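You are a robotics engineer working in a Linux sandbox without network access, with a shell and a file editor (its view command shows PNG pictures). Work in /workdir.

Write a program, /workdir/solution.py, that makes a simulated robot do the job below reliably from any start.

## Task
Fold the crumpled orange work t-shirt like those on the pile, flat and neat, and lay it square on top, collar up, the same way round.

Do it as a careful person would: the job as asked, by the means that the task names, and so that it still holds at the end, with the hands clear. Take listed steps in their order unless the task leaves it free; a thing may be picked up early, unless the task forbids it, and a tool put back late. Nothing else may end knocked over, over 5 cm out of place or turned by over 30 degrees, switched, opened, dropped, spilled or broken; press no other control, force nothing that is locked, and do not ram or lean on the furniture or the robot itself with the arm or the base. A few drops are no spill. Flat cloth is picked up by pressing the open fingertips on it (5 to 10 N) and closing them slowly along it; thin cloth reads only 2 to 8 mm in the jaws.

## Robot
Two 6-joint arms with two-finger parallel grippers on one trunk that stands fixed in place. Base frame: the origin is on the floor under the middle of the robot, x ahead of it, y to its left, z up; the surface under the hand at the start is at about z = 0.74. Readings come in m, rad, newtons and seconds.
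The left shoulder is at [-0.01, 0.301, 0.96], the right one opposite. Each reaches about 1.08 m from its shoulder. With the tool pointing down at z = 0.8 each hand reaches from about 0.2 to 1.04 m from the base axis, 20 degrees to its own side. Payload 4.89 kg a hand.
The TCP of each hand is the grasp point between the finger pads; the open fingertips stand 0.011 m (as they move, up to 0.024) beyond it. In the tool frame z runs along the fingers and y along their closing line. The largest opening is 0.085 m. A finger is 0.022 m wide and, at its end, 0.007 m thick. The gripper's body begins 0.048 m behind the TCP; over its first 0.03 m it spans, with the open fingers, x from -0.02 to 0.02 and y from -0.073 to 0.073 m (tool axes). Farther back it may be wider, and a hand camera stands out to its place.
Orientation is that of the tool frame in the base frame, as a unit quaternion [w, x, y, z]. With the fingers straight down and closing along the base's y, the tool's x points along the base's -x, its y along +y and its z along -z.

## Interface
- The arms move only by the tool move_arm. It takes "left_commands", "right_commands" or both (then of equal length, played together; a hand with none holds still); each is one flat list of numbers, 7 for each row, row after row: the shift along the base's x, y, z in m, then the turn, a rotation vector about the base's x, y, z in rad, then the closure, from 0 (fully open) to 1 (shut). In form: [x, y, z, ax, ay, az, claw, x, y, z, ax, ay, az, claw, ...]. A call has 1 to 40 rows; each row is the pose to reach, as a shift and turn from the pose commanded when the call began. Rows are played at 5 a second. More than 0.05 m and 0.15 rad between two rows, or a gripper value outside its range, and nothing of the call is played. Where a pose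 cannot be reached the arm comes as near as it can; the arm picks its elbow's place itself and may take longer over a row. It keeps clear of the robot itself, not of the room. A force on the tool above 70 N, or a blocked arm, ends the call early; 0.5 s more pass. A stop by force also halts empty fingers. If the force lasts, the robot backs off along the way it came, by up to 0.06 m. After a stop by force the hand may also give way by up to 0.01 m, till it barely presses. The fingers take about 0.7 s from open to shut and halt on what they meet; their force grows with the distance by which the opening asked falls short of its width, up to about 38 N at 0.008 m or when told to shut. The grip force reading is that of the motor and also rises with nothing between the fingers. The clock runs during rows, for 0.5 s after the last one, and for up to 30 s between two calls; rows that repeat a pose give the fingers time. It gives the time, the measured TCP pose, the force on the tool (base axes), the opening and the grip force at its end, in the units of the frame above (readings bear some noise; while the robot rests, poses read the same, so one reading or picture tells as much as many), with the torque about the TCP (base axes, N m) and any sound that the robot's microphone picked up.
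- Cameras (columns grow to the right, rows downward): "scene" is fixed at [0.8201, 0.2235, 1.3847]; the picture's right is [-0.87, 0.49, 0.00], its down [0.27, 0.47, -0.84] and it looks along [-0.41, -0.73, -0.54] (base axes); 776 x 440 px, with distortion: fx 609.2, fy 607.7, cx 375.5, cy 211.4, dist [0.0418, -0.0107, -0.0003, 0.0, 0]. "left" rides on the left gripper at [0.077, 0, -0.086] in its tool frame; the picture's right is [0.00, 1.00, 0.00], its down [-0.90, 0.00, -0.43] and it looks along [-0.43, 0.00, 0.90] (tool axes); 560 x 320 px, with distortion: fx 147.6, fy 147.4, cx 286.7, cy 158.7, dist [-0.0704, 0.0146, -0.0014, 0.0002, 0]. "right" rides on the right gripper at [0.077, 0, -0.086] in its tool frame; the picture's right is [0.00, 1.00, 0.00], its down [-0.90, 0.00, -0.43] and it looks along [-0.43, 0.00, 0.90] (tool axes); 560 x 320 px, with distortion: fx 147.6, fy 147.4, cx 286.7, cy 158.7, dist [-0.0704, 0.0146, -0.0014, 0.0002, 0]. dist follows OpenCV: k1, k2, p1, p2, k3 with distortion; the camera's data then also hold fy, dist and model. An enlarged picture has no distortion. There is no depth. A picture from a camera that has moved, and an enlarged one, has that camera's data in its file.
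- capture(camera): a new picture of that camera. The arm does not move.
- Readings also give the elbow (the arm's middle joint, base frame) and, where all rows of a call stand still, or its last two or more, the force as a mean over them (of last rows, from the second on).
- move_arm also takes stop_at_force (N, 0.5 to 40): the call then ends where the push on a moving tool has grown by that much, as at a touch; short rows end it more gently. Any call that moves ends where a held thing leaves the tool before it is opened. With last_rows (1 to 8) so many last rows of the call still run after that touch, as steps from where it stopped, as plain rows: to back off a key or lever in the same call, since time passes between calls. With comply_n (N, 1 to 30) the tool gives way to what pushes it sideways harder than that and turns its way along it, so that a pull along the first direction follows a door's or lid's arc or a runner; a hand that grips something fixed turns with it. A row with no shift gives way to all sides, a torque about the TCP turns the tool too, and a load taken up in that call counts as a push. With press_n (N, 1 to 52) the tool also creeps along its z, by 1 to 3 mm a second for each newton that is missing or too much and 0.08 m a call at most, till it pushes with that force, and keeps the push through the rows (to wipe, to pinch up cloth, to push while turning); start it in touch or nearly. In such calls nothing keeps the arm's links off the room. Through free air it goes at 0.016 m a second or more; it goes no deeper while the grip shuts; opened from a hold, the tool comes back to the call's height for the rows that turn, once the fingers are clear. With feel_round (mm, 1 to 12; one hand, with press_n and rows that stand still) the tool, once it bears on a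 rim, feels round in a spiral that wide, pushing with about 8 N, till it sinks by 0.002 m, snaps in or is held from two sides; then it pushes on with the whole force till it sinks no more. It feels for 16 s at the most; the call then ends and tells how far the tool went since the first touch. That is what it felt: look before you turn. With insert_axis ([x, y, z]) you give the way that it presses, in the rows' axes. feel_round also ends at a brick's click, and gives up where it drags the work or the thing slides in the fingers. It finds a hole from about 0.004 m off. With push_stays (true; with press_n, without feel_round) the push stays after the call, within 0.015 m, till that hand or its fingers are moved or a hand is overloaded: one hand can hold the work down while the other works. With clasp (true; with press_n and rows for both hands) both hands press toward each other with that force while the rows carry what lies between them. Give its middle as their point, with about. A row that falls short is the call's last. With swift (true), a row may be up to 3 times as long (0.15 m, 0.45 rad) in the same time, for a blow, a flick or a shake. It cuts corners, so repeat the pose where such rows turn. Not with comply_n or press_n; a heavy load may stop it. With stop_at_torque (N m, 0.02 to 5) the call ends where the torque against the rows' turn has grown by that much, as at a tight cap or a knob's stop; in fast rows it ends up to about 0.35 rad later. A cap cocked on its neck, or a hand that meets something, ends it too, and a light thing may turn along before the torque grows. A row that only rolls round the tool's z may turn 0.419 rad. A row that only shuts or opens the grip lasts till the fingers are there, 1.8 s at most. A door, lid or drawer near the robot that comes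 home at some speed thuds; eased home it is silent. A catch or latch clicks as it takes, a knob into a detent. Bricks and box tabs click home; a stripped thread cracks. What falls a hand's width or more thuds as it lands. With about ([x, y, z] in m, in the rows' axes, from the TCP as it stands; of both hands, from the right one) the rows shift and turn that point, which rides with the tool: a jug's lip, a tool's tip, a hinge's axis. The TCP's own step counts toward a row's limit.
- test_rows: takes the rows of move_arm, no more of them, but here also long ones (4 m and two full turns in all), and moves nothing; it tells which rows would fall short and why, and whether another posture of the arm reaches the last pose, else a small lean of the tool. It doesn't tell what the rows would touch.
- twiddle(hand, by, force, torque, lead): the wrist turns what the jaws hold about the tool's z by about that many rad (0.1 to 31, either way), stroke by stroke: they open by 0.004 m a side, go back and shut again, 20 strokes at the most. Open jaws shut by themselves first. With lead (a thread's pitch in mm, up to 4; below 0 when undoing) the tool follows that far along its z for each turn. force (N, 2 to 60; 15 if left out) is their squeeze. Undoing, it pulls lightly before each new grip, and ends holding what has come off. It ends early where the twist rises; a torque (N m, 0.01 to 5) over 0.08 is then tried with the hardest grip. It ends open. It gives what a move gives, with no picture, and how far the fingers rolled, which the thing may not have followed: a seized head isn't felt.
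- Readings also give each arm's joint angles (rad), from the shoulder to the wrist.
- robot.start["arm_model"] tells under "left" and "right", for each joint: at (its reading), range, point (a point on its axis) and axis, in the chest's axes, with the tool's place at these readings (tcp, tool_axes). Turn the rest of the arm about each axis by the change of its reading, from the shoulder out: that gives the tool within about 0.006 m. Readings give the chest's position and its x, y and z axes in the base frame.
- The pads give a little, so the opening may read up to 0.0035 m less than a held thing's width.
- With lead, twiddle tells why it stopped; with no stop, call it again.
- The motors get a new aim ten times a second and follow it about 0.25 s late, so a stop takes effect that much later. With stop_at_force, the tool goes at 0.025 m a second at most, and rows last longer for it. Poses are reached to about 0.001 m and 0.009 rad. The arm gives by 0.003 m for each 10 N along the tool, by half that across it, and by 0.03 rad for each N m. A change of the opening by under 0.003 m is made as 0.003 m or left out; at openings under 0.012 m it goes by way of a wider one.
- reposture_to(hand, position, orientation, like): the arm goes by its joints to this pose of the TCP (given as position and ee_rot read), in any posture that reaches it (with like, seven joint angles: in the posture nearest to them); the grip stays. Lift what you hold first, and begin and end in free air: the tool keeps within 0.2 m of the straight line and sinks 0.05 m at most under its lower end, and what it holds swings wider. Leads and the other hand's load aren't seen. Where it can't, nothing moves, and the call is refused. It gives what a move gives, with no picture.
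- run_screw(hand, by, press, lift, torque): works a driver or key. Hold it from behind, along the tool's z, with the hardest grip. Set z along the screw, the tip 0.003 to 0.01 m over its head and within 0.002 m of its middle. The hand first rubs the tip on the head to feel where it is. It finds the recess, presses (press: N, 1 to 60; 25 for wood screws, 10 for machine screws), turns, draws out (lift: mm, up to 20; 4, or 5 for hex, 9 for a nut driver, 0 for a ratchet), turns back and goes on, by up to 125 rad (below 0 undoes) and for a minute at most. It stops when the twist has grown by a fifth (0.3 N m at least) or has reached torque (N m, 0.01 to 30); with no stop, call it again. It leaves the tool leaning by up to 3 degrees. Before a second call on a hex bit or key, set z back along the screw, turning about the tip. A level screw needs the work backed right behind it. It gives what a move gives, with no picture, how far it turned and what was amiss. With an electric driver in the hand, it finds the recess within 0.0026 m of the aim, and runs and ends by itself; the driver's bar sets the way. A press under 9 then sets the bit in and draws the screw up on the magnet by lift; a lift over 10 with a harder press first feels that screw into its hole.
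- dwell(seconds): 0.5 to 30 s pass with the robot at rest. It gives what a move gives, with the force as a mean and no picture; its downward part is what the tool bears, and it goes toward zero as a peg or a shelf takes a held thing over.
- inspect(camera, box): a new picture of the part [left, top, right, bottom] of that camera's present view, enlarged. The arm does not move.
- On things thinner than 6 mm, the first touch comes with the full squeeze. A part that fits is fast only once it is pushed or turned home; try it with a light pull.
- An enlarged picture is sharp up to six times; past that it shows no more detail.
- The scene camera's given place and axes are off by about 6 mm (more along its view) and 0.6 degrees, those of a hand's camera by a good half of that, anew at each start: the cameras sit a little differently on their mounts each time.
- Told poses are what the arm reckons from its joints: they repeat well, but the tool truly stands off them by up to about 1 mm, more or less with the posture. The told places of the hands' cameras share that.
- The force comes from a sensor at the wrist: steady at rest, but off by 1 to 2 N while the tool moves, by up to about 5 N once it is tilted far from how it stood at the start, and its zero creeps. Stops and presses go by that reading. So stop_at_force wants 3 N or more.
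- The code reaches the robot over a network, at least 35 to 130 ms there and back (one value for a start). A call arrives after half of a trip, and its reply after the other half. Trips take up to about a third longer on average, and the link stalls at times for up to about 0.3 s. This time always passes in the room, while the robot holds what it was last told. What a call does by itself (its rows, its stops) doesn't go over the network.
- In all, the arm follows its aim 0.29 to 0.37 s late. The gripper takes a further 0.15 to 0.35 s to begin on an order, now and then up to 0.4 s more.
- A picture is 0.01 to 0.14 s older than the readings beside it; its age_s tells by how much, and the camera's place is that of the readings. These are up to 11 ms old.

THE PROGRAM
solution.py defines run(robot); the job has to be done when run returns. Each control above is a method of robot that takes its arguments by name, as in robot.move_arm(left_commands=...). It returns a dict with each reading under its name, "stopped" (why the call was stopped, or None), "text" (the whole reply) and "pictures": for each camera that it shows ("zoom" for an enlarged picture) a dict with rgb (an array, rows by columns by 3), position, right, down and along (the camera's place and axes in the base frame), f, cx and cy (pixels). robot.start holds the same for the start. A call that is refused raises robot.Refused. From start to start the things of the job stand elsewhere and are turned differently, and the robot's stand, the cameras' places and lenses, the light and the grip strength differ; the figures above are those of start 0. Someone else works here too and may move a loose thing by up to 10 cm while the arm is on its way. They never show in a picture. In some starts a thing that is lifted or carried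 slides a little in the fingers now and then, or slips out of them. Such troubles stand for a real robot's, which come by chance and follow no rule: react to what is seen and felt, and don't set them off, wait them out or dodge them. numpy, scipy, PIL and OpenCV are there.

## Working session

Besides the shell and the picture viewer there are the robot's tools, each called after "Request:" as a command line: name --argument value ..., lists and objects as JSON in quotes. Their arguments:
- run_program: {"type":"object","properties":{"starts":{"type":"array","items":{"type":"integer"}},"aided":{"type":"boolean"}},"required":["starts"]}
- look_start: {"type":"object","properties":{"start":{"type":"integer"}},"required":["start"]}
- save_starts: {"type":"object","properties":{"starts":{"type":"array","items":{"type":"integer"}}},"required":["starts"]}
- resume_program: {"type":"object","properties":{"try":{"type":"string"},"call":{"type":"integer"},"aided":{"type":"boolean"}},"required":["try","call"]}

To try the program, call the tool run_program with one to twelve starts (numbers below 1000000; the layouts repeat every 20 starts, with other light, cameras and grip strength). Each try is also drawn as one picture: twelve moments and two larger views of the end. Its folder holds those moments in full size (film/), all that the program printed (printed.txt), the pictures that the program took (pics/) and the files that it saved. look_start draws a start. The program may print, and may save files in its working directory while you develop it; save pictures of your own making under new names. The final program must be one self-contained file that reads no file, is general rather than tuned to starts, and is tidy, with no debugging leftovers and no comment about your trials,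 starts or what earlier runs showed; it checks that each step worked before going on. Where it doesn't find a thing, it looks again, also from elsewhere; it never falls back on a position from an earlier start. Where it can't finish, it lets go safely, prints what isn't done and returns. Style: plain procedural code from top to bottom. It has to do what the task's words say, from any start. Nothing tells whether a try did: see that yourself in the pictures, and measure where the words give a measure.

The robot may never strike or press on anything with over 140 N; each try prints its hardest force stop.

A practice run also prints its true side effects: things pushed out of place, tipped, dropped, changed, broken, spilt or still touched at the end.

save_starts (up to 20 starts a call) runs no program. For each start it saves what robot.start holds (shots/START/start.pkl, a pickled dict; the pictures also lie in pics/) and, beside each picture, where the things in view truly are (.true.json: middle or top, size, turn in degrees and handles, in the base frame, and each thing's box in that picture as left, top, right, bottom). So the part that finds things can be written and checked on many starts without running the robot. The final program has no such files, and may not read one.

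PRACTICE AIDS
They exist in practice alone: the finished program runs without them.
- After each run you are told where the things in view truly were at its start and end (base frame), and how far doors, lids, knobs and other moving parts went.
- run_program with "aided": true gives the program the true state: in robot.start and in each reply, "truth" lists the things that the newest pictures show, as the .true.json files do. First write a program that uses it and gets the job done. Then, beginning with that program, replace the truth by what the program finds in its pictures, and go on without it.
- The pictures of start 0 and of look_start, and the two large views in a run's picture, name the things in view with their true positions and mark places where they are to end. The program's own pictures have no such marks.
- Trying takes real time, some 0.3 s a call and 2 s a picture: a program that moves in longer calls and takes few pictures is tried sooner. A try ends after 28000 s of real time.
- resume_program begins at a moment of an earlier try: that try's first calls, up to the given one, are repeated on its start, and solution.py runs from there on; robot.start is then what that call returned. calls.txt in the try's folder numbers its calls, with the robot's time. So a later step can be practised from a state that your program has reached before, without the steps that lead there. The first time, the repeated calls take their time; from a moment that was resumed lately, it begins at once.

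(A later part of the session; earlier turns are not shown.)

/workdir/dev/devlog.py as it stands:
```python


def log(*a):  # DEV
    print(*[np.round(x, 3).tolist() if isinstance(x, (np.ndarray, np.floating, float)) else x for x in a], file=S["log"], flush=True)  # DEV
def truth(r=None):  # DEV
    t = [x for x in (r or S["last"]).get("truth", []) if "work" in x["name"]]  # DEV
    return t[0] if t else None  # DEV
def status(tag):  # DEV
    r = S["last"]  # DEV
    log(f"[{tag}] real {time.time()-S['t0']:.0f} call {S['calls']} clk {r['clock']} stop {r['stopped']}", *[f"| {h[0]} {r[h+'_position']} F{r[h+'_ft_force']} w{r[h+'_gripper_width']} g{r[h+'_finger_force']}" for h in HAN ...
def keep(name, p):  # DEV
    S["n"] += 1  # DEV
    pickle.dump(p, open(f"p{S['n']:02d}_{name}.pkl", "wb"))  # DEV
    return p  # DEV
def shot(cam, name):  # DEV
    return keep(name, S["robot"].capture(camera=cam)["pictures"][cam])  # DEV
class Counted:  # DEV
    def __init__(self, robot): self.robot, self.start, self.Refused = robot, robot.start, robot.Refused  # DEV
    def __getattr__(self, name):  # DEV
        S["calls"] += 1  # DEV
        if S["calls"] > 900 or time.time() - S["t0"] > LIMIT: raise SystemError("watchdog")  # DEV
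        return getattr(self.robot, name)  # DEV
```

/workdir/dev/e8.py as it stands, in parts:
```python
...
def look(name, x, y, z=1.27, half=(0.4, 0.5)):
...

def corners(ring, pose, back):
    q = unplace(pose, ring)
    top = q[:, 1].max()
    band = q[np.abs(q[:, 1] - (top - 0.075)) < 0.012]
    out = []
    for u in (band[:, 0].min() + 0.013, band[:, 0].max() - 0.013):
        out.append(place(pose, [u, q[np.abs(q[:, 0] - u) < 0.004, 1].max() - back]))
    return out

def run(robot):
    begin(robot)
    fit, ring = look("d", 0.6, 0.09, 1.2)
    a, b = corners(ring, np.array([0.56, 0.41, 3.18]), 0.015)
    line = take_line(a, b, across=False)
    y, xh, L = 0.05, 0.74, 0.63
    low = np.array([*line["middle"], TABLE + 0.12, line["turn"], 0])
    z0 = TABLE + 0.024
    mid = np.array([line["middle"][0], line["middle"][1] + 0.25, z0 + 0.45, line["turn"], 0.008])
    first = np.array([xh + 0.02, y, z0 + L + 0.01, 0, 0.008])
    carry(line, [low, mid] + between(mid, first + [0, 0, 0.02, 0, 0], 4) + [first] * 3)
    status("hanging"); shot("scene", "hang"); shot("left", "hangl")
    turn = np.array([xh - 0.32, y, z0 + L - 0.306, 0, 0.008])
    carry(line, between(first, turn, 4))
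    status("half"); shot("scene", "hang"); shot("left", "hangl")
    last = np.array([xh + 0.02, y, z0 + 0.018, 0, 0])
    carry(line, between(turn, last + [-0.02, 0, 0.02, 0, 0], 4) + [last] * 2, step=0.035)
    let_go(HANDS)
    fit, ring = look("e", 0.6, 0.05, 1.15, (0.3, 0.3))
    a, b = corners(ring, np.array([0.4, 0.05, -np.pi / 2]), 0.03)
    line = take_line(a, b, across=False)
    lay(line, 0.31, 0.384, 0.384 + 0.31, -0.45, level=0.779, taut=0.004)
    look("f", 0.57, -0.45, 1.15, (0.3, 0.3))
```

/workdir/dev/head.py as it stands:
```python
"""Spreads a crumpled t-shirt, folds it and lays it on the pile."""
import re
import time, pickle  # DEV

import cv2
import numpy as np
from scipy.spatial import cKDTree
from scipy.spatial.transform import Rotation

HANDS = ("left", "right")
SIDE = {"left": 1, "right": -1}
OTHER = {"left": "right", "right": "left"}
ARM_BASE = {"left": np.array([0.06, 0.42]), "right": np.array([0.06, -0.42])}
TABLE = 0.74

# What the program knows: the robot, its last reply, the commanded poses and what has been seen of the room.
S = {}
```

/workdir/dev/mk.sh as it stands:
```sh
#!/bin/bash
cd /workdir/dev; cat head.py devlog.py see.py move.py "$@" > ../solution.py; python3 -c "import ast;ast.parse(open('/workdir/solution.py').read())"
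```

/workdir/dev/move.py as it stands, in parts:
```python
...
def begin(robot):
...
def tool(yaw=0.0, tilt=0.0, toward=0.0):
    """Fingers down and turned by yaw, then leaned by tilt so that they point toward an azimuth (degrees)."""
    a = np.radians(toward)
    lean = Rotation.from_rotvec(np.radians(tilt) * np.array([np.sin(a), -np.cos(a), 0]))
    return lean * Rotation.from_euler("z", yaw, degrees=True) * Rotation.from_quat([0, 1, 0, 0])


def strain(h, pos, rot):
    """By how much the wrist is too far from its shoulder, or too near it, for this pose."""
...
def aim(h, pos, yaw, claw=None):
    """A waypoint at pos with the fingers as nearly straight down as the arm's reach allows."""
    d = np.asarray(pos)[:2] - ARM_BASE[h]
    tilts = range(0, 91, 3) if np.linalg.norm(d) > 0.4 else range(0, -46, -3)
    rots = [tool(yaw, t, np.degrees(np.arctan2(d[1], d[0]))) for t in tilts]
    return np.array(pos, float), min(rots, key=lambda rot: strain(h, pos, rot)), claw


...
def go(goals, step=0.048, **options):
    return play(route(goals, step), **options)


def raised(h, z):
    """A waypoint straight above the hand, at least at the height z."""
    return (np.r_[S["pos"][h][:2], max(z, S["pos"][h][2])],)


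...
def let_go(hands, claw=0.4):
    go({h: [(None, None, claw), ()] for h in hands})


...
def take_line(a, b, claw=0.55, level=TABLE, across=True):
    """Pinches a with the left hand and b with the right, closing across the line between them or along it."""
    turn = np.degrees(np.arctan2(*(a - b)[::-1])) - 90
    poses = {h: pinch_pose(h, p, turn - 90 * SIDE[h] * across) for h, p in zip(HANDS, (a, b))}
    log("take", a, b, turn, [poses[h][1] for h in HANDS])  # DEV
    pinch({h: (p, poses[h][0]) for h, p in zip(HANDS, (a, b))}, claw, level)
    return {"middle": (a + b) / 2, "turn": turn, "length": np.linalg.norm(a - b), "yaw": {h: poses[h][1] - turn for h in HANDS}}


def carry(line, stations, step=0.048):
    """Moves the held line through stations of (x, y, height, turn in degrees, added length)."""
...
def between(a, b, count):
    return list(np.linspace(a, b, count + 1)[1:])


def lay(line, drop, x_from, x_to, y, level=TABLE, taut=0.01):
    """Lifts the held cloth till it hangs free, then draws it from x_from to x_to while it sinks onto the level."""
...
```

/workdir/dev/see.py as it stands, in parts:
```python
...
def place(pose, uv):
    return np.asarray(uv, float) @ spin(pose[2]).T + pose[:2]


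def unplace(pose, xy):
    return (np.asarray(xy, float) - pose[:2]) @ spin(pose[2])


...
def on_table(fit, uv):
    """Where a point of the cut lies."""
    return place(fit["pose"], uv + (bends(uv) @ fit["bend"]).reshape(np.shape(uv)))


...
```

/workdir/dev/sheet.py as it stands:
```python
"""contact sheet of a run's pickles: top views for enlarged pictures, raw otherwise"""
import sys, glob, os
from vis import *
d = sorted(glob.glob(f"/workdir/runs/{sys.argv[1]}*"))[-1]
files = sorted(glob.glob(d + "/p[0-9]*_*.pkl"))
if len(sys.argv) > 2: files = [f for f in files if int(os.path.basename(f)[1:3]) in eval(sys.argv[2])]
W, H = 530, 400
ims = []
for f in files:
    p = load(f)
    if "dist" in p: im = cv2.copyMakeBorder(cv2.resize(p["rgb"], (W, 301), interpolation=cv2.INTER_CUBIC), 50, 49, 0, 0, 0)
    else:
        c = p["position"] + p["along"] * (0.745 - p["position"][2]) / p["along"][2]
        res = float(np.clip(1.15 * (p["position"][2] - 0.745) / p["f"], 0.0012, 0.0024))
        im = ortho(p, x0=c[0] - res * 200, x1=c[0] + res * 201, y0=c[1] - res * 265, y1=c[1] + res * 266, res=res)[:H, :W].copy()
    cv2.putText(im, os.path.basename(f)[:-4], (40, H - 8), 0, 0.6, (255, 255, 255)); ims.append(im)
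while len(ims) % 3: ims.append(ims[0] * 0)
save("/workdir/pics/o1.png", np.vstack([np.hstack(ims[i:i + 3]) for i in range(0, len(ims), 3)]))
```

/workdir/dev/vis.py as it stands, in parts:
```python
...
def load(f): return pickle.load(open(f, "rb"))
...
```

View /workdir/pics/o1.png

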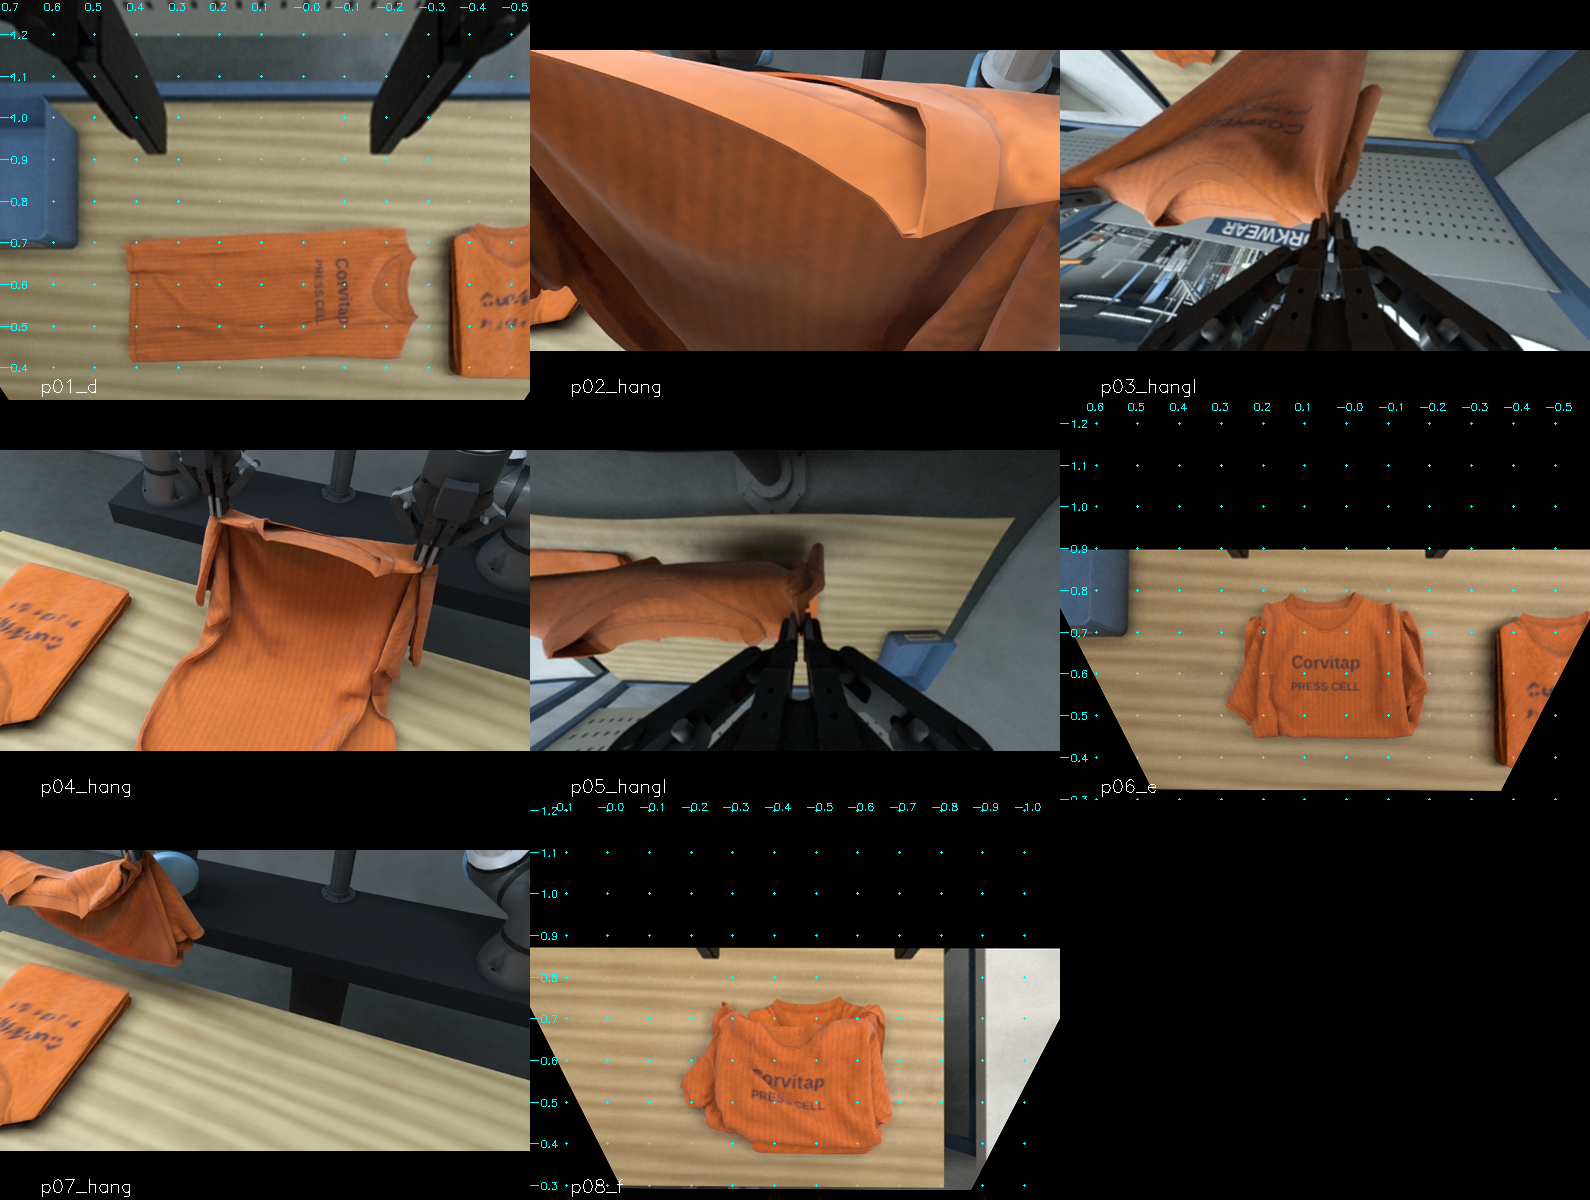

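```bash
cd /workdir/dev; python3 - <<'E'
s=open('move.py').read()
s=s.replace("turn = np.degrees(np.arctan2(*(a - b)[::-1])) - 90","turn = np.degrees(np.arctan2(b[0] - a[0], a[1] - b[1]))")
open('move.py','w').write(s)
s=open('e8.py').read()
s=s[:s.index('def corners(')]+'''
def run(robot):
    begin(robot)
    fit, ring = look("b", 0.62, 0.09)
    q = unplace(fit["pose"], ring)
    ends = []
    for s in (-1, 1):
        v = unplace(fit["pose"], on_table(fit, np.array([s * 0.24, 0.315])))[1]
        ends.append(place(fit["pose"], [s * ((s * q[np.abs(q[:, 1] - v) < 0.01, 0]).max() - 0.015), v]))
    line = take_line(*ends)
    lay(line, 0.37, 0.42 + 0.39, 0.42, 0.1, taut=0.02)
    fit, ring = look("h", 0.6, 0.1, 1.2, (0.32, 0.4))
    pose = fit["pose"]
    q = unplace(pose, ring)
    col = q[np.abs(q[:, 0] + 0.14) < 0.008, 1]
    a, b = place(pose, [-0.14, col.min() + 0.015]), on_table(fit, np.array([-0.14, 0.61]))
    x_end = col.min()
    log("len", q[np.abs(q[:, 0]) < 0.1, 1].min(), q[np.abs(q[:, 0]) < 0.1, 1].max())
    p = -0.345
    go({"right": [([0.57, -0.68, 0.95], tool(90), 0.0), ([0.57, -0.66, 0.757],)]})
    go({"right": [([0.57, p - 0.008 - 0.143 - 0.011, 0.757],), ()]}, step=0.015)
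    status("pushed")
    go({"right": [([0.57, p - 0.2, 0.76],), ([0.57, p - 0.2, 0.95],)]})
    log(S["last"].get("truth"))
    line = take_line(a, b)
    W, z0 = 0.28, 0.779 + 0.024
    x = 0.57 - 0.186 + 0.015 + line["length"] / 2
    low = np.array([*line["middle"], TABLE + 0.12, line["turn"], 0])
    mid = np.array([x, line["middle"][1] - 0.2, z0 + 0.53, 90, 0.012])
    first = np.array([x, p + 0.085, z0 + 0.51, 90, 0.012])
    carry(line, [low] + between(low, mid, 4) + between(mid, first + [0, 0, 0.02, 0, 0], 2) + [first] * 3)
    status("hanging"); shot("scene", "hang")
    back = np.array([x, p - W / 2 - 0.012, z0 + W + 0.01, 90, 0.012])
    carry(line, between(first, back, 4), step=0.035)
    status("half"); shot("scene", "hang")
    last = np.array([x, p + W / 2, z0 + 0.025, 90, 0])
    carry(line, between(back, last + [0, -0.02, 0.02, 0, 0.012], 4) + [last] * 2, step=0.03)
    status("down"); shot("scene", "hang")
    let_go(HANDS)
    go({h: [raised(h, 1.0)] for h in HANDS})
    look("f", 0.57, p, 1.15, (0.3, 0.3))
    shot("scene", "end")
'''
open('e9.py','w').write(s)
E
./mk.sh e9.py; sed -n 47,51p ../runs/010_start11/calls.txt
```

```text
47 122.3 s move_arm
48 124.4 s move_arm
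49 128.9 s move_arm
50 129.1 s capture
51 129.2 s inspect
```

Request:
resume_program --try "runs/010_start11" --call 49 --aided true

```text
start 11: the program ran to its end; ended at 230 s after 64 calls; force stops 0; side effects: shirt pile was pushed out of place; picture: runs/012_start11/film.png
truly, at the start (base frame, m): orange work t-shirt middle [0.579, -0.058, 0.781], its own corners (two of the hem, then the upper outer ends) [[0.441, -0.021, 0.742], [0.578, -0.039, 0.741], [0.497, -0.139, 0.743], [0.506, 0.018, 0.741]], the middle of its top edge [0.719, -0.06, 0.749], 13% lying open; folded orange t-shirt middle [0.57, -0.474, 0.769], turned -89.0 degrees; folded orange t-shirt middle [0.576, -0.482, 0.749], turned -91.0 degrees
truly, at the end (base frame, m): orange work t-shirt middle [0.561, -0.298, 0.8], its own corners (two of the hem, then the upper outer ends) [[0.68, -0.217, 0.781], [0.681, -0.304, 0.781], [0.547, -0.29, 0.78], [0.62, -0.242, 0.78]], the middle of its top edge [0.685, -0.283, 0.807], 22% lying open; folded orange t-shirt middle [0.566, -0.349, 0.769], turned -87.0 degrees; folded orange t-shirt middle [0.571, -0.353, 0.749], turned -89.0 degrees
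```

```bash
cd /workdir/dev; cut -c1-220 ../runs/012_start11/log.txt; python3 sheet.py 012
```

```text
[b] real 2 call 4 clk 131.4 stop None | l [0.6398, 0.09, 1.2702] F[-0.2, -0.2, 0.0] w0.0847 g0.0 | r [0.4203, -0.6198, 1.15] F[0.6, 0.0, -0.4] w0.0514 g0.1
fit [0.679, 0.386, 3.189] 1.986 9.96 0.312
take [0.893, 0.075] [0.475, 0.061] -88.036 [np.float64(-178.03613134806653), np.float64(1.963868651933467)]
[pre] real 10 call 6 clk 140.5 stop None | l [0.8913, 0.0747, 0.7696] F[0.2, -0.2, 0.4] w0.0381 g0.0 | r [0.4747, 0.0605, 0.7678] F[0.4, 0.0, 0.4] w0.0385 g0.1
[pinched] real 31 call 7 clk 144.6 stop None | l [0.893, 0.0744, 0.7682] F[0.5, -1.4, 7.0] w0.0037 g28.8 | r [0.4752, 0.061, 0.7661] F[0.4, -0.5, 6.5] w0.0037 g26.5
[hanging] real 70 call 8 clk 149.2 stop None | l [0.8089, 0.3195, 1.1403] F[0.0, -0.4, 0.2] w0.0037 g27.7 | r [0.8098, -0.12, 1.1419] F[0.1, -0.2, -1.5] w0.0037 g26.1
[down] real 102 call 10 clk 153.4 stop None | l [0.4194, 0.3103, 0.7723] F[3.2, 0.7, 8.3] w0.0041 g29.0 | r [0.4198, -0.1098, 0.7715] F[0.8, -0.6, 2.8] w0.0037 g26.2
[h] real 128 call 14 clk 160.6 stop None | l [0.6192, 0.0993, 1.1952] F[0.3, 0.3, -0.2] w0.0851 g0.1 | r [0.4191, -0.621, 1.1469] F[-0.7, -0.6, 0.5] w0.0511 g0.0
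fit [0.088, 0.089, 4.761] 1.252 25.8 0.159
len 0.314 0.673
[pushed] real 133 call 16 clk 168.7 stop None | l [0.6189, 0.0998, 1.1952] F[0.7, -0.3, -0.2] w0.0851 g0.1 | r [0.5695, -0.5076, 0.7546] F[-1.1, -2.5, 1.1] w0.0847 g0.3
[{'name': 'orange work t-shirt', 'centre': [0.573, 0.104, 0.749], 'corners': [[0.665, -0.162, 0.752], [0.699, 0.327, 0.742], [0.424, 0.336, 0.755], [0.419, -0.121, 0.754]], 'top_z': 0.787, 'own_corners': [[0.704, 0.315, 
take [0.425, 0.246] [0.693, 0.271] 95.333 [np.float64(5.333483502794337), np.float64(185.33348350279434)]
[pre] real 139 call 19 clk 176.6 stop None | l [0.4243, 0.2454, 0.7661] F[-1.2, -0.3, 8.1] w0.0385 g0.9 | r [0.6866, 0.2698, 0.7682] F[-2.0, 0.1, 4.6] w0.0389 g0.3
[pinched] real 161 call 20 clk 181.3 stop None | l [0.4246, 0.2449, 0.7676] F[0.2, -1.0, 6.9] w0.0041 g29.8 | r [0.6876, 0.2702, 0.7694] F[-0.9, -1.9, 7.5] w0.0052 g23.6
    ! right hand o row 22 (row 22: joint 6 at its end (1 is at the shoulder); short by 0.021 m and 0.017 rad) [[0.392, -0.259, 1.33], [0.674, -0.239, 1.329]]
    ! right hand o row 1 (row 1: joint 6 at its end (1 is at the shoulder); short by 0.018 m and 0.052 rad) [[0.393, -0.26, 1.314], [0.674, -0.245, 1.324]]
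    ! right hand o row 1 (row 1: joint 6 at its end (1 is at the shoulder); short by 0.011 m and 0.035 rad) [[0.393, -0.26, 1.312], [0.674, -0.251, 1.318]]
    ! right hand o row 1 (row 1: joint 6 at its end (1 is at the shoulder); short by 0.009 m and 0.035 rad) [[0.393, -0.26, 1.313], [0.674, -0.252, 1.317]]
[hanging] real 194 call 24 clk 189.5 stop None | l [0.3931, -0.2602, 1.3131] F[0.7, -0.8, -0.7] w0.0037 g29.3 | r [0.6744, -0.2516, 1.3167] F[-0.9, 0.3, 0.0] w0.0048 g22.9
    ! left hand ou row 1 (row 1: the arm would meet the other arm; short by 0.017 m and 0.0 rad) [[0.394, -0.268, 1.306], [0.674, -0.259, 1.311]]
    ! right hand o row 1 (row 1: joint 6 at its end (1 is at the shoulder); short by 0.021 m and 0.017 rad) [[0.394, -0.268, 1.306], [0.674, -0.259, 1.311]]
    ! left hand ou row 1 (row 1: the arm would meet the other arm; short by 0.016 m and 0.0 rad) [[0.393, -0.272, 1.303], [0.674, -0.263, 1.305]]
    ! right hand o row 1 (row 1: joint 6 at its end (1 is at the shoulder); short by 0.018 m and 0.017 rad) [[0.393, -0.272, 1.303], [0.674, -0.263, 1.305]]
    ! left hand ou row 1 (row 1: the arm would meet the other arm; short by 0.027 m and 0.0 rad) [[0.393, -0.276, 1.299], [0.674, -0.27, 1.297]]
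    ! right hand o row 1 (row 1: joint 6 at its end (1 is at the shoulder); short by 0.026 m and 0.035 rad) [[0.393, -0.276, 1.299], [0.674, -0.27, 1.297]]
    ! left hand ou row 1 (row 1: the arm would meet the other arm; short by 0.038 m and 0.017 rad) [[0.394, -0.28, 1.295], [0.674, -0.276, 1.29]]
    ! right hand o row 1 (row 1: joint 6 at its end (1 is at the shoulder); short by 0.035 m and 0.035 rad) [[0.394, -0.28, 1.295], [0.674, -0.276, 1.29]]
    ! left hand ou row 1 (row 1: the arm would meet the other arm; short by 0.03 m and 0.017 rad) [[0.393, -0.284, 1.29], [0.674, -0.284, 1.282]]
    ! right hand o row 1 (row 1: joint 6 at its end (1 is at the shoulder); short by 0.026 m and 0.035 rad) [[0.393, -0.284, 1.29], [0.674, -0.284, 1.282]]
    ! left hand ou row 1 (row 1: the arm would meet the other arm; short by 0.039 m and 0.017 rad) [[0.393, -0.287, 1.288], [0.674, -0.289, 1.276]]
    ! right hand o row 1 (row 1: joint 6 at its end (1 is at the shoulder); short by 0.032 m and 0.035 rad) [[0.393, -0.287, 1.288], [0.674, -0.289, 1.276]]
    ! left hand ou row 1 (row 1: the arm would meet the other arm; short by 0.031 m and 0.017 rad) [[0.394, -0.292, 1.283], [0.674, -0.296, 1.268]]
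    ! right hand o row 1 (row 1: joint 6 at its end (1 is at the shoulder); short by 0.025 m and 0.035 rad) [[0.394, -0.292, 1.283], [0.674, -0.296, 1.268]]
    ! left hand ou row 1 (row 1: the arm would meet the other arm; short by 0.036 m and 0.017 rad) [[0.393, -0.297, 1.279], [0.674, -0.301, 1.261]]
    ! right hand o row 1 (row 1: joint 6 at its end (1 is at the shoulder); short by 0.031 m and 0.035 rad) [[0.393, -0.297, 1.279], [0.674, -0.301, 1.261]]
    ! left hand ou row 1 (row 1: the arm would meet the other arm; short by 0.03 m and 0.017 rad) [[0.393, -0.303, 1.272], [0.674, -0.309, 1.254]]
    ! right hand o row 1 (row 1: joint 6 at its end (1 is at the shoulder); short by 0.025 m and 0.035 rad) [[0.393, -0.303, 1.272], [0.674, -0.309, 1.254]]
    ! left hand ou row 1 (row 1: the arm would meet the other arm; short by 0.029 m and 0.017 rad) [[0.393, -0.313, 1.264], [0.674, -0.314, 1.248]]
    ! right hand o row 1 (row 1: joint 6 at its end (1 is at the shoulder); short by 0.031 m and 0.035 rad) [[0.393, -0.313, 1.264], [0.674, -0.314, 1.248]]
    ! right hand o row 1 (row 1: joint 6 at its end (1 is at the shoulder); short by 0.034 m and 0.035 rad) [[0.393, -0.345, 1.233], [0.674, -0.32, 1.241]]
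    ! right hand o row 1 (row 1: joint 6 at its end (1 is at the shoulder); short by 0.036 m and 0.035 rad) [[0.393, -0.376, 1.206], [0.675, -0.326, 1.233]]
[half] real 235 call 37 clk 200.5 stop None | l [0.3933, -0.376, 1.2064] F[1.4, 0.2, -0.2] w0.0037 g29.5 | r [0.6746, -0.3265, 1.2333] F[-2.0, -0.5, -0.7] w0.0048 g23.0
    ! right hand o row 1 (row 1: joint 6 at its end (1 is at the shoulder); short by 0.02 m and 0.017 rad) [[0.393, -0.382, 1.184], [0.674, -0.33, 1.225]]
    ! right hand o row 1 (row 1: joint 6 at its end (1 is at the shoulder); short by 0.037 m and 0.035 rad) [[0.394, -0.39, 1.162], [0.674, -0.333, 1.215]]
    ! right hand o row 1 (row 1: joint 6 at its end (1 is at the shoulder); short by 0.023 m and 0.035 rad) [[0.394, -0.393, 1.151], [0.674, -0.337, 1.205]]
    ! right hand o row 1 (row 1: joint 6 at its end (1 is at the shoulder); short by 0.032 m and 0.052 rad) [[0.393, -0.398, 1.135], [0.675, -0.34, 1.196]]
    ! right hand o row 1 (row 1: joint 6 at its end (1 is at the shoulder); short by 0.024 m and 0.035 rad) [[0.393, -0.401, 1.123], [0.675, -0.342, 1.186]]
    ! right hand o row 1 (row 1: joint 6 at its end (1 is at the shoulder); short by 0.031 m and 0.052 rad) [[0.394, -0.406, 1.107], [0.674, -0.346, 1.177]]
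    ! right hand o row 1 (row 1: joint 6 at its end (1 is at the shoulder); short by 0.036 m and 0.052 rad) [[0.394, -0.411, 1.089], [0.675, -0.349, 1.166]]
    ! right hand o row 1 (row 1: joint 6 at its end (1 is at the shoulder); short by 0.03 m and 0.052 rad) [[0.394, -0.415, 1.074], [0.675, -0.353, 1.158]]
    ! right hand o row 1 (row 1: joint 6 at its end (1 is at the shoulder); short by 0.029 m and 0.052 rad) [[0.394, -0.414, 1.06], [0.675, -0.355, 1.149]]
    ! right hand o row 1 (row 1: joint 6 at its end (1 is at the shoulder); short by 0.029 m and 0.052 rad) [[0.394, -0.41, 1.046], [0.675, -0.355, 1.14]]
    ! right hand o row 1 (row 1: joint 6 at its end (1 is at the shoulder); short by 0.029 m and 0.052 rad) [[0.394, -0.402, 1.031], [0.674, -0.355, 1.13]]
    ! right hand o row 1 (row 1: joint 6 at its end (1 is at the shoulder); short by 0.03 m and 0.035 rad) [[0.394, -0.392, 1.016], [0.675, -0.354, 1.12]]
    ! right hand o row 1 (row 1: joint 6 at its end (1 is at the shoulder); short by 0.021 m and 0.035 rad) [[0.393, -0.38, 1.0], [0.675, -0.35, 1.1]]
    ! right hand o row 1 (row 1: joint 6 at its end (1 is at the shoulder); short by 0.02 m and 0.035 rad) [[0.392, -0.367, 0.986], [0.675, -0.345, 1.08]]
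    ! right hand o row 1 (row 1: joint 6 at its end (1 is at the shoulder); short by 0.01 m and 0.035 rad) [[0.392, -0.353, 0.97], [0.676, -0.336, 1.051]]
    ! right hand o row 1 (row 1: joint 6 at its end (1 is at the shoulder); short by 0.012 m and 0.017 rad) [[0.392, -0.338, 0.955], [0.676, -0.327, 1.028]]
    ! right hand o row 2 (row 2: joint 6 at its end (1 is at the shoulder); short by 0.047 m and 0.07 rad) [[0.392, -0.297, 0.914], [0.675, -0.308, 0.983]]
    ! right hand o row 2 (row 2: joint 6 at its end (1 is at the shoulder); short by 0.009 m and 0.017 rad) [[0.393, -0.271, 0.89], [0.675, -0.277, 0.923]]
[down] real 309 call 57 clk 220.3 stop None | l [0.3986, -0.2053, 0.8283] F[0.0, -1.1, 0.6] w0.0037 g28.7 | r [0.6684, -0.2052, 0.8278] F[-0.4, -0.7, 0.2] w0.0048 g22.9
[f] real 327 call 63 clk 229.4 stop None | l [0.4199, 0.6199, 1.1503] F[0.0, -0.3, 0.2] w0.0514 g0.1 | r [0.5897, -0.3453, 1.1499] F[-1.3, -0.1, -0.2] w0.0851 g0.1
fit [0.424, -0.806, 5.765] 0.67 4.48 0.118
```

View /workdir/pics/o1.png

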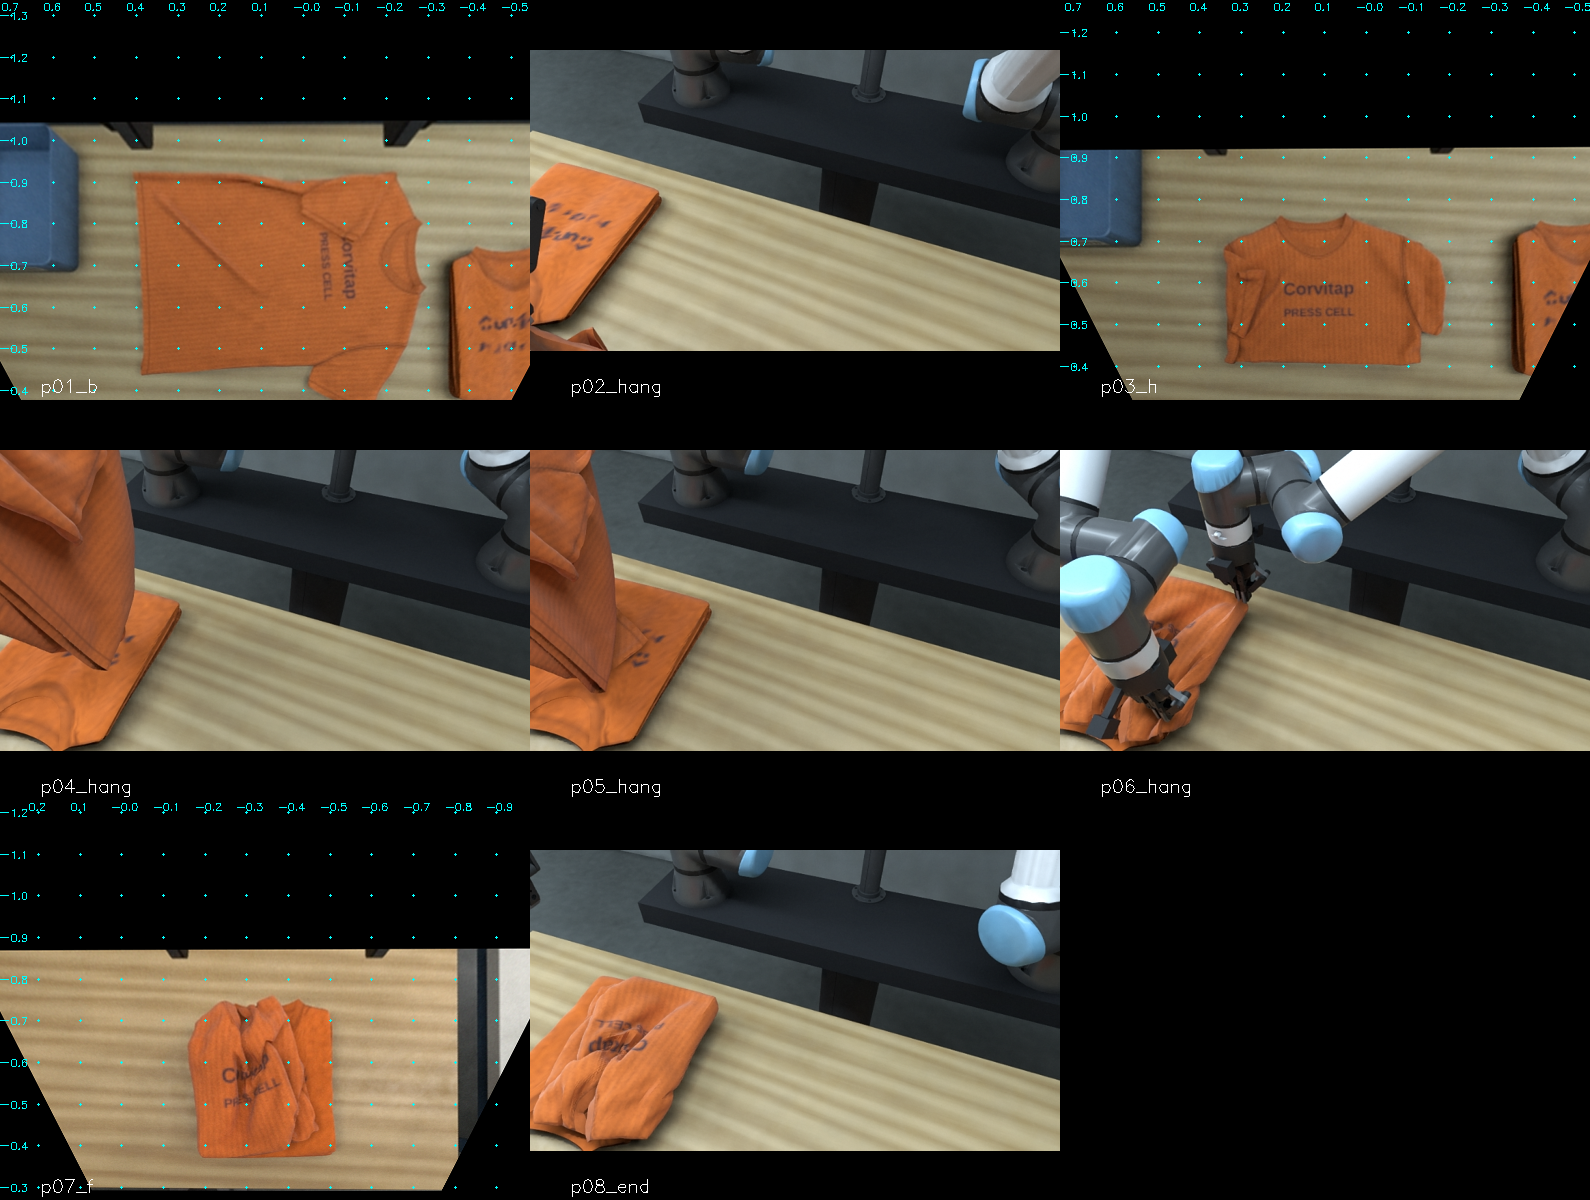

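```bash
cd /workdir/dev; python3 - <<'E'
import pickle
s=pickle.load(open('/workdir/shots/11/start.pkl','rb'))
for h in ('left','right'):
    m=s['arm_model'][h]
    print(h, m if not isinstance(m,dict) else {k:v for k,v in m.items() if k!='joints'})
    for j in m.get('joints',[]): print('  ',j)
print(s['left_joint angles'],s['right_joint angles'])
E
python3 - <<'E'
s=open('/workdir/dev/move.py').read()
s=s.replace('''    """A waypoint at pos with the fingers as nearly straight down as the arm's reach allows."""
    d = np.asarray(pos)[:2] - ARM_BASE[h]
    tilts = range(0, 91, 3) if np.linalg.norm(d) > 0.4 else range(0, -46, -3)
    rots = [tool(yaw, t, np.degrees(np.arctan2(d[1], d[0]))) for t in tilts]
    return np.array(pos, float), min(rots, key=lambda rot: strain(h, pos, rot)), claw
''','''    """A waypoint that puts the shut fingertips at pos, as nearly straight down as the arm's reach allows."""
    d = np.asarray(pos)[:2] - ARM_BASE[h]
    tilts = range(0, 91, 3) if np.linalg.norm(d) > 0.4 else range(0, -46, -3)
    rots = [tool(yaw, t, np.degrees(np.arctan2(d[1], d[0]))) for t in tilts]
    return min([(pos - rot.apply([0, 0, 0.024]), rot, claw) for rot in rots], key=lambda w: strain(h, *w[:2]))
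''')
open('/workdir/dev/move.py','w').write(s)
E
cat > e10.py <<'E'

LIMIT = 500

def lean_pose(h, tip, yaw, lean):
    """lean about the x axis (positive: fingers toward +y) and then as reach needs"""
    d = tip[:2] - ARM_BASE[h]
    az = np.degrees(np.arctan2(d[1], d[0]))
    base = tool(yaw, lean, 90)
    tilts = range(0, 91, 3) if np.linalg.norm(d) > 0.4 else range(0, -46, -3)
    rots = [tool(0, t, az) * tool().inv() * base for t in tilts]
    return min([(tip - r.apply([0, 0, 0.024]), r, 1.0) for r in rots], key=lambda w: strain(h, *w[:2]))

def test(ways):
    cmd = {h + "_commands": [float(v) for p, r, c in ways[h] for v in (*(p - S["pos"][h]), *(r * S["rot"][h].inv()).as_rotvec(), 1.0)] for h in ways}
    return S["robot"].test_rows(**cmd)["text"]

def run(robot):
    begin(robot)
    go({h: [([0.5, SIDE[h] * 0.25, 1.2], tool(), 1.0)] for h in HANDS})
    import itertools
    out = {}
    for far, line, px, p, lean in itertools.product(HANDS, (1, -1), (0.47, 0.57, 0.72), (-0.4, -0.3, -0.2, -0.1), (0, 35)):
        pts = [(0.1, 1.3), (p + line * 0.085, 1.29), (p - line * 0.035, 1.18), (p - line * 0.155, 1.07), (p, 0.93), (p + line * 0.14, 0.8)]
        ways = {h: [lean_pose(h, np.array([px + (0.12 if h == far else -0.17), y, z]), 0, lean if h == "right" else 0) for y, z in pts] for h in HANDS}
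        try:
            out[far, line, px, p, lean] = test(ways)
        except Exception as e:
            out[far, line, px, p, lean] = "ERR " + str(e)
        log(far, line, px, p, lean, out[far, line, px, p, lean].replace("\n", " / ")[:600])
E
./mk.sh e10.py
```

```text
left {'at': [0.22934, 0.09058, 0.0, 1.73887, 1.8298, 1.5708, 0.22916], 'range': [[-2.96706, 2.96706], [-1.65806, 1.95477], [0.0, 0.0], [0.03491, 2.86234], [-1.15192, 4.76475], [-2.96706, 2.96706], [-3.05433, 3.05433]], 'point': [[0.06, 0.42, 0.0], [0.0286, 0.2856, 0.0], [0.0286, 0.2856, 0.0], [0.0958, 0.4044, 0.4233], [0.4649, 0.3183, 0.323], [0.436, 0.1946, 0.323], [0.5334, 0.1719, 0.2231]], 'axis': [[0.0, 0.0, -1.0], [0.2273, 0.9738, 0.0], [0.0, 0.0, 0.0], [0.2273, 0.9738, 0.0], [-0.2273, -0.9738, 0.0], [0.9738, -0.2273, 0.0004], [-0.0004, 0.0001, 1.0]], 'slides': [False, False, False, False, False, False, False], 'tcp': [0.5335, 0.1719, 0.081], 'tool_axes': [[-1.0, 0.0002, -0.0004], [0.0002, 1.0, -0.0001], [0.0004, -0.0001, -1.0]]}
right {'at': [0.1946, 0.04381, 0.0, 1.73294, 1.7764, 1.5708, 0.19495], 'range': [[-2.96706, 2.96706], [-1.65806, 1.95477], [0.0, 0.0], [0.03491, 2.86234], [-1.15192, 4.76475], [-2.96706, 2.96706], [-3.05433, 3.05433]], 'point': [[0.06, -0.42, 0.0], [0.0333, -0.2846, 0.0], [0.0333, -0.2846, 0.0], [0.0769, -0.4095, 0.4246], [0.4534, -0.3353, 0.3445], [0.4288, -0.2107, 0.3445], [0.5269, -0.1914, 0.2444]], 'axis': [[0.0, 0.0, 1.0], [-0.1933, 0.9811, 0.0], [0.0, 0.0, 0.0], [-0.1933, 0.9811, 0.0], [0.1933, -0.9811, 0.0], [-0.9811, -0.1933, 0.0003], [-0.0003, 0.0, -1.0]], 'slides': [False, False, False, False, False, False, False], 'tcp': [0.5269, -0.1914, 0.1024], 'tool_axes': [[-1.0, 0.0003, 0.0003], [0.0003, 1.0, 0.0], [-0.0003, 0.0, -1.0]]}
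[0.229, 0.091, 0.0, 1.738, 1.829, 1.571, 0.229] [0.194, 0.044, 0.0, 1.733, 1.777, 1.571, 0.195]
```

Request:
run_program --starts '[11]' --aided true

```text
start 11: the program ran to its end; ended at 19 s after 98 calls; force stops 0; side effects: none; picture: runs/013_start11/film.png
truly, at the start (base frame, m): orange work t-shirt middle [0.579, -0.058, 0.781], its own corners (two of the hem, then the upper outer ends) [[0.441, -0.021, 0.742], [0.578, -0.039, 0.741], [0.497, -0.139, 0.743], [0.506, 0.018, 0.741]], the middle of its top edge [0.719, -0.06, 0.749], 13% lying open; folded orange t-shirt middle [0.57, -0.474, 0.769], turned -89.0 degrees; folded orange t-shirt middle [0.576, -0.482, 0.749], turned -91.0 degrees
truly, at the end (base frame, m): orange work t-shirt middle [0.579, -0.058, 0.781], its own corners (two of the hem, then the upper outer ends) [[0.441, -0.021, 0.742], [0.578, -0.039, 0.741], [0.497, -0.139, 0.743], [0.506, 0.018, 0.741]], the middle of its top edge [0.719, -0.06, 0.749], 13% lying open
```

```bash
head -c 2500 /workdir/runs/013_start11/log.txt
```

```text
left 1 0.47 -0.4 0 left hand would fall short: row 4 (row 4: joint 3 at its end (1 is at the shoulder); short by 0.005 m and 0.017 rad; another posture of the arm reaches the last pose)
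left 1 0.47 -0.4 35 left hand would fall short: row 4 (row 4: joint 3 at its end (1 is at the shoulder); short by 0.005 m and 0.017 rad; another posture of the arm reaches the last pose)
left 1 0.47 -0.3 0 every row is in reach
left 1 0.47 -0.3 35 every row is in reach
left 1 0.47 -0.2 0 every row is in reach
left 1 0.47 -0.2 35 every row is in reach
left 1 0.47 -0.1 0 every row is in reach
left 1 0.47 -0.1 35 every row is in reach
left 1 0.57 -0.4 0 left hand would fall short: row 4, 5 (row 4: joint 3 at its end (1 is at the shoulder); short by 0.106 m and 0.07 rad; another posture of the arm reaches the last pose)
left 1 0.57 -0.4 35 left hand would fall short: row 4, 5 (row 4: joint 3 at its end (1 is at the shoulder); short by 0.106 m and 0.07 rad; another posture of the arm reaches the last pose)
left 1 0.57 -0.3 0 every row is in reach
left 1 0.57 -0.3 35 every row is in reach
left 1 0.57 -0.2 0 every row is in reach
left 1 0.57 -0.2 35 every row is in reach
left 1 0.57 -0.1 0 every row is in reach
left 1 0.57 -0.1 35 every row is in reach
left 1 0.72 -0.4 0 left hand would fall short: row 2, 3, 4, 5 (row 2: joint 3 at its end (1 is at the shoulder); short by 0.013 m and 0.035 rad; another posture of the arm reaches the last pose)
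left 1 0.72 -0.4 35 left hand would fall short: row 2, 3, 4, 5 (row 2: joint 3 at its end (1 is at the shoulder); short by 0.013 m and 0.035 rad; another posture of the arm reaches the last pose)
left 1 0.72 -0.3 0 left hand would fall short: row 4, 5 (row 4: joint 3 at its end (1 is at the shoulder); short by 0.146 m and 0.122 rad; another posture of the arm reaches the last pose)
left 1 0.72 -0.3 35 left hand would fall short: row 4, 5 (row 4: joint 3 at its end (1 is at the shoulder); short by 0.146 m and 0.122 rad; another posture of the arm reaches the last pose)
left 1 0.72 -0.2 0 every row is in reach
left 1 0.72 -0.2 35 every row is in reach
left 1 0.72 -0.1 0 every row is in reach
left 1 0.72 -0.1 35 every row is in reach
left -1 0.47 -0.4 0 every row is in reach
left -1 0.47 -0.4 35 every row is in reach
left -1 0.47 -0.3 0 every row is in reach
left -1 0.47 -0.3 35 every row is in reach
left -1 0.47 -0.2 0 every row is in reach
left -1 0.47 -0.2 35 every row is in reach
left -1 0.47 -0.1 0 every row is in reach
left -1 0.47 -0.1 3
```

```bash
cd /workdir/runs/013_start11; python3 - <<'E'
import re
for l in open('log.txt'):
    w=l.split(' ',5)
    t=w[5].strip()
    if 'every row' in t: t='ok'
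    else:
        t=re.sub(r' \(1 is at the shoulder\)|; another posture.*?\)|hand would fall short: |the arm would meet | and [\d.]+ rad|short by ','',t)
        t=re.sub(r'\(row \d: ','(',t)[:90]
    print(' '.join(w[:5]),t) if w[4]=='0' or w[0]=='right' else None
E
```

```text
left 1 0.47 -0.4 0 left row 4 (joint 3 at its end; 0.005 m
left 1 0.47 -0.3 0 ok
left 1 0.47 -0.2 0 ok
left 1 0.47 -0.1 0 ok
left 1 0.57 -0.4 0 left row 4, 5 (joint 3 at its end; 0.106 m
left 1 0.57 -0.3 0 ok
left 1 0.57 -0.2 0 ok
left 1 0.57 -0.1 0 ok
left 1 0.72 -0.4 0 left row 2, 3, 4, 5 (joint 3 at its end; 0.013 m
left 1 0.72 -0.3 0 left row 4, 5 (joint 3 at its end; 0.146 m
left 1 0.72 -0.2 0 ok
left 1 0.72 -0.1 0 ok
left -1 0.47 -0.4 0 ok
left -1 0.47 -0.3 0 ok
left -1 0.47 -0.2 0 ok
left -1 0.47 -0.1 0 ok
left -1 0.57 -0.4 0 left row 2, 3, 6 (joint 3 at its end; 0.054 m; no clear posture reaches the last pose from
left -1 0.57 -0.3 0 ok
left -1 0.57 -0.2 0 ok
left -1 0.57 -0.1 0 ok
left -1 0.72 -0.4 0 left row 2, 3, 5, 6 (joint 3 at its end; 0.244 m; no clear posture reaches the last pose f
left -1 0.72 -0.3 0 left row 2, 3, 6 (joint 3 at its end; 0.095 m; no clear posture reaches the last pose from
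left -1 0.72 -0.2 0 ok
left -1 0.72 -0.1 0 ok
right 1 0.47 -0.4 0 left row 2, 3, 4 (the other arm; 0.051 m / right row 2, 3, 4 (the other arm; 0.036 m
right 1 0.47 -0.4 35 left row 2 (the other arm; 0.069 m / right row 2 (the other arm; 0.066 m
right 1 0.47 -0.3 0 left row 3, 4 (the other arm; 0.115 m / right row 4 (the other arm; 0.073 m
right 1 0.47 -0.3 35 left row 3 (the other arm; 0.132 m / right row 3 (the other arm; 0.102 m
right 1 0.47 -0.2 0 ok
right 1 0.47 -0.2 35 left row 4 (the other arm; 0.053 m / right row 4 (the other arm; 0.051 m
right 1 0.47 -0.1 0 ok
right 1 0.47 -0.1 35 ok
right 1 0.57 -0.4 0 left row 2, 3, 4 (the other arm; 0.041 m / right row 2, 3 (the other arm; 0.034 m
right 1 0.57 -0.4 35 left row 2, 3, 4, 5 (the other arm; 0.037 m / right row 5 (the other arm; 0.187 m
right 1 0.57 -0.3 0 ok
right 1 0.57 -0.3 35 left row 3, 4, 5 (the other arm; 0.1 m / right row 5 (the other arm; 0.206 m
right 1 0.57 -0.2 0 ok
right 1 0.57 -0.2 35 left row 4 (the other arm; 0.009 m
right 1 0.57 -0.1 0 ok
right 1 0.57 -0.1 35 ok
right 1 0.72 -0.4 0 left row 4, 5 (the other arm; 0.158 m / right row 4, 5 (the other arm; 0.089 m
right 1 0.72 -0.4 35 left row 3 (the other arm; 0.086 m / right row 3 (the other arm; 0.072 m
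right 1 0.72 -0.3 0 left row 4, 5 (the other arm; 0.067 m / right row 5 (the other arm; 0.198 m
right 1 0.72 -0.3 35 left row 3, 4, 5 (the other arm; 0.011 m / right row 3, 4 (the other arm; 0.006 m
right 1 0.72 -0.2 0 ok
right 1 0.72 -0.2 35 ok
right 1 0.72 -0.1 0 ok
right 1 0.72 -0.1 35 ok
right -1 0.47 -0.4 0 left row 2, 6 (the other arm; 0.18 m / right row 2, 6 (the other arm; 0.183 m
right -1 0.47 -0.4 35 left row 2, 5, 6 (the other arm; 0.228 m / right row 2, 5, 6 (the other arm; 0.224 m
right -1 0.47 -0.3 0 left row 2 (the other arm; 0.107 m / right row 2 (the other arm; 0.086 m
right -1 0.47 -0.3 35 left row 2, 6 (the other arm; 0.135 m / right row 2, 6 (the other arm; 0.133 m
right -1 0.47 -0.2 0 left row 2, 3 (the other arm; 0.031 m / right row 2, 3 (the other arm; 0.024 m
right -1 0.47 -0.2 35 left row 2, 3 (the other arm; 0.041 m / right row 2, 3 (the other arm; 0.036 m
right -1 0.47 -0.1 0 ok
right -1 0.47 -0.1 35 ok
right -1 0.57 -0.4 0 left row 2 (the other arm; 0.171 m / right row 2 (the other arm; 0.168 m
right -1 0.57 -0.4 35 left row 2 (the other arm; 0.183 m / right row 2 (the other arm; 0.173 m
right -1 0.57 -0.3 0 left row 2 (the other arm; 0.09 m / right row 2 (the other arm; 0.084 m
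right -1 0.57 -0.3 35 left row 2, 3 (the other arm; 0.102 m / right row 3 (the other arm; 0.151 m
right -1 0.57 -0.2 0 left row 2 (the other arm; 0.004 m
right -1 0.57 -0.2 35 left row 2, 3 (the other arm; 0.009 m
right -1 0.57 -0.1 0 ok
right -1 0.57 -0.1 35 ok
right -1 0.72 -0.4 0 ok
right -1 0.72 -0.4 35 left row 3 (the other arm; 0.1 m / right row 2, 3 (the other arm; 0.047 m
right -1 0.72 -0.3 0 ok
right -1 0.72 -0.3 35 ok
right -1 0.72 -0.2 0 ok
right -1 0.72 -0.2 35 ok
right -1 0.72 -0.1 0 ok
right -1 0.72 -0.1 35 ok
```

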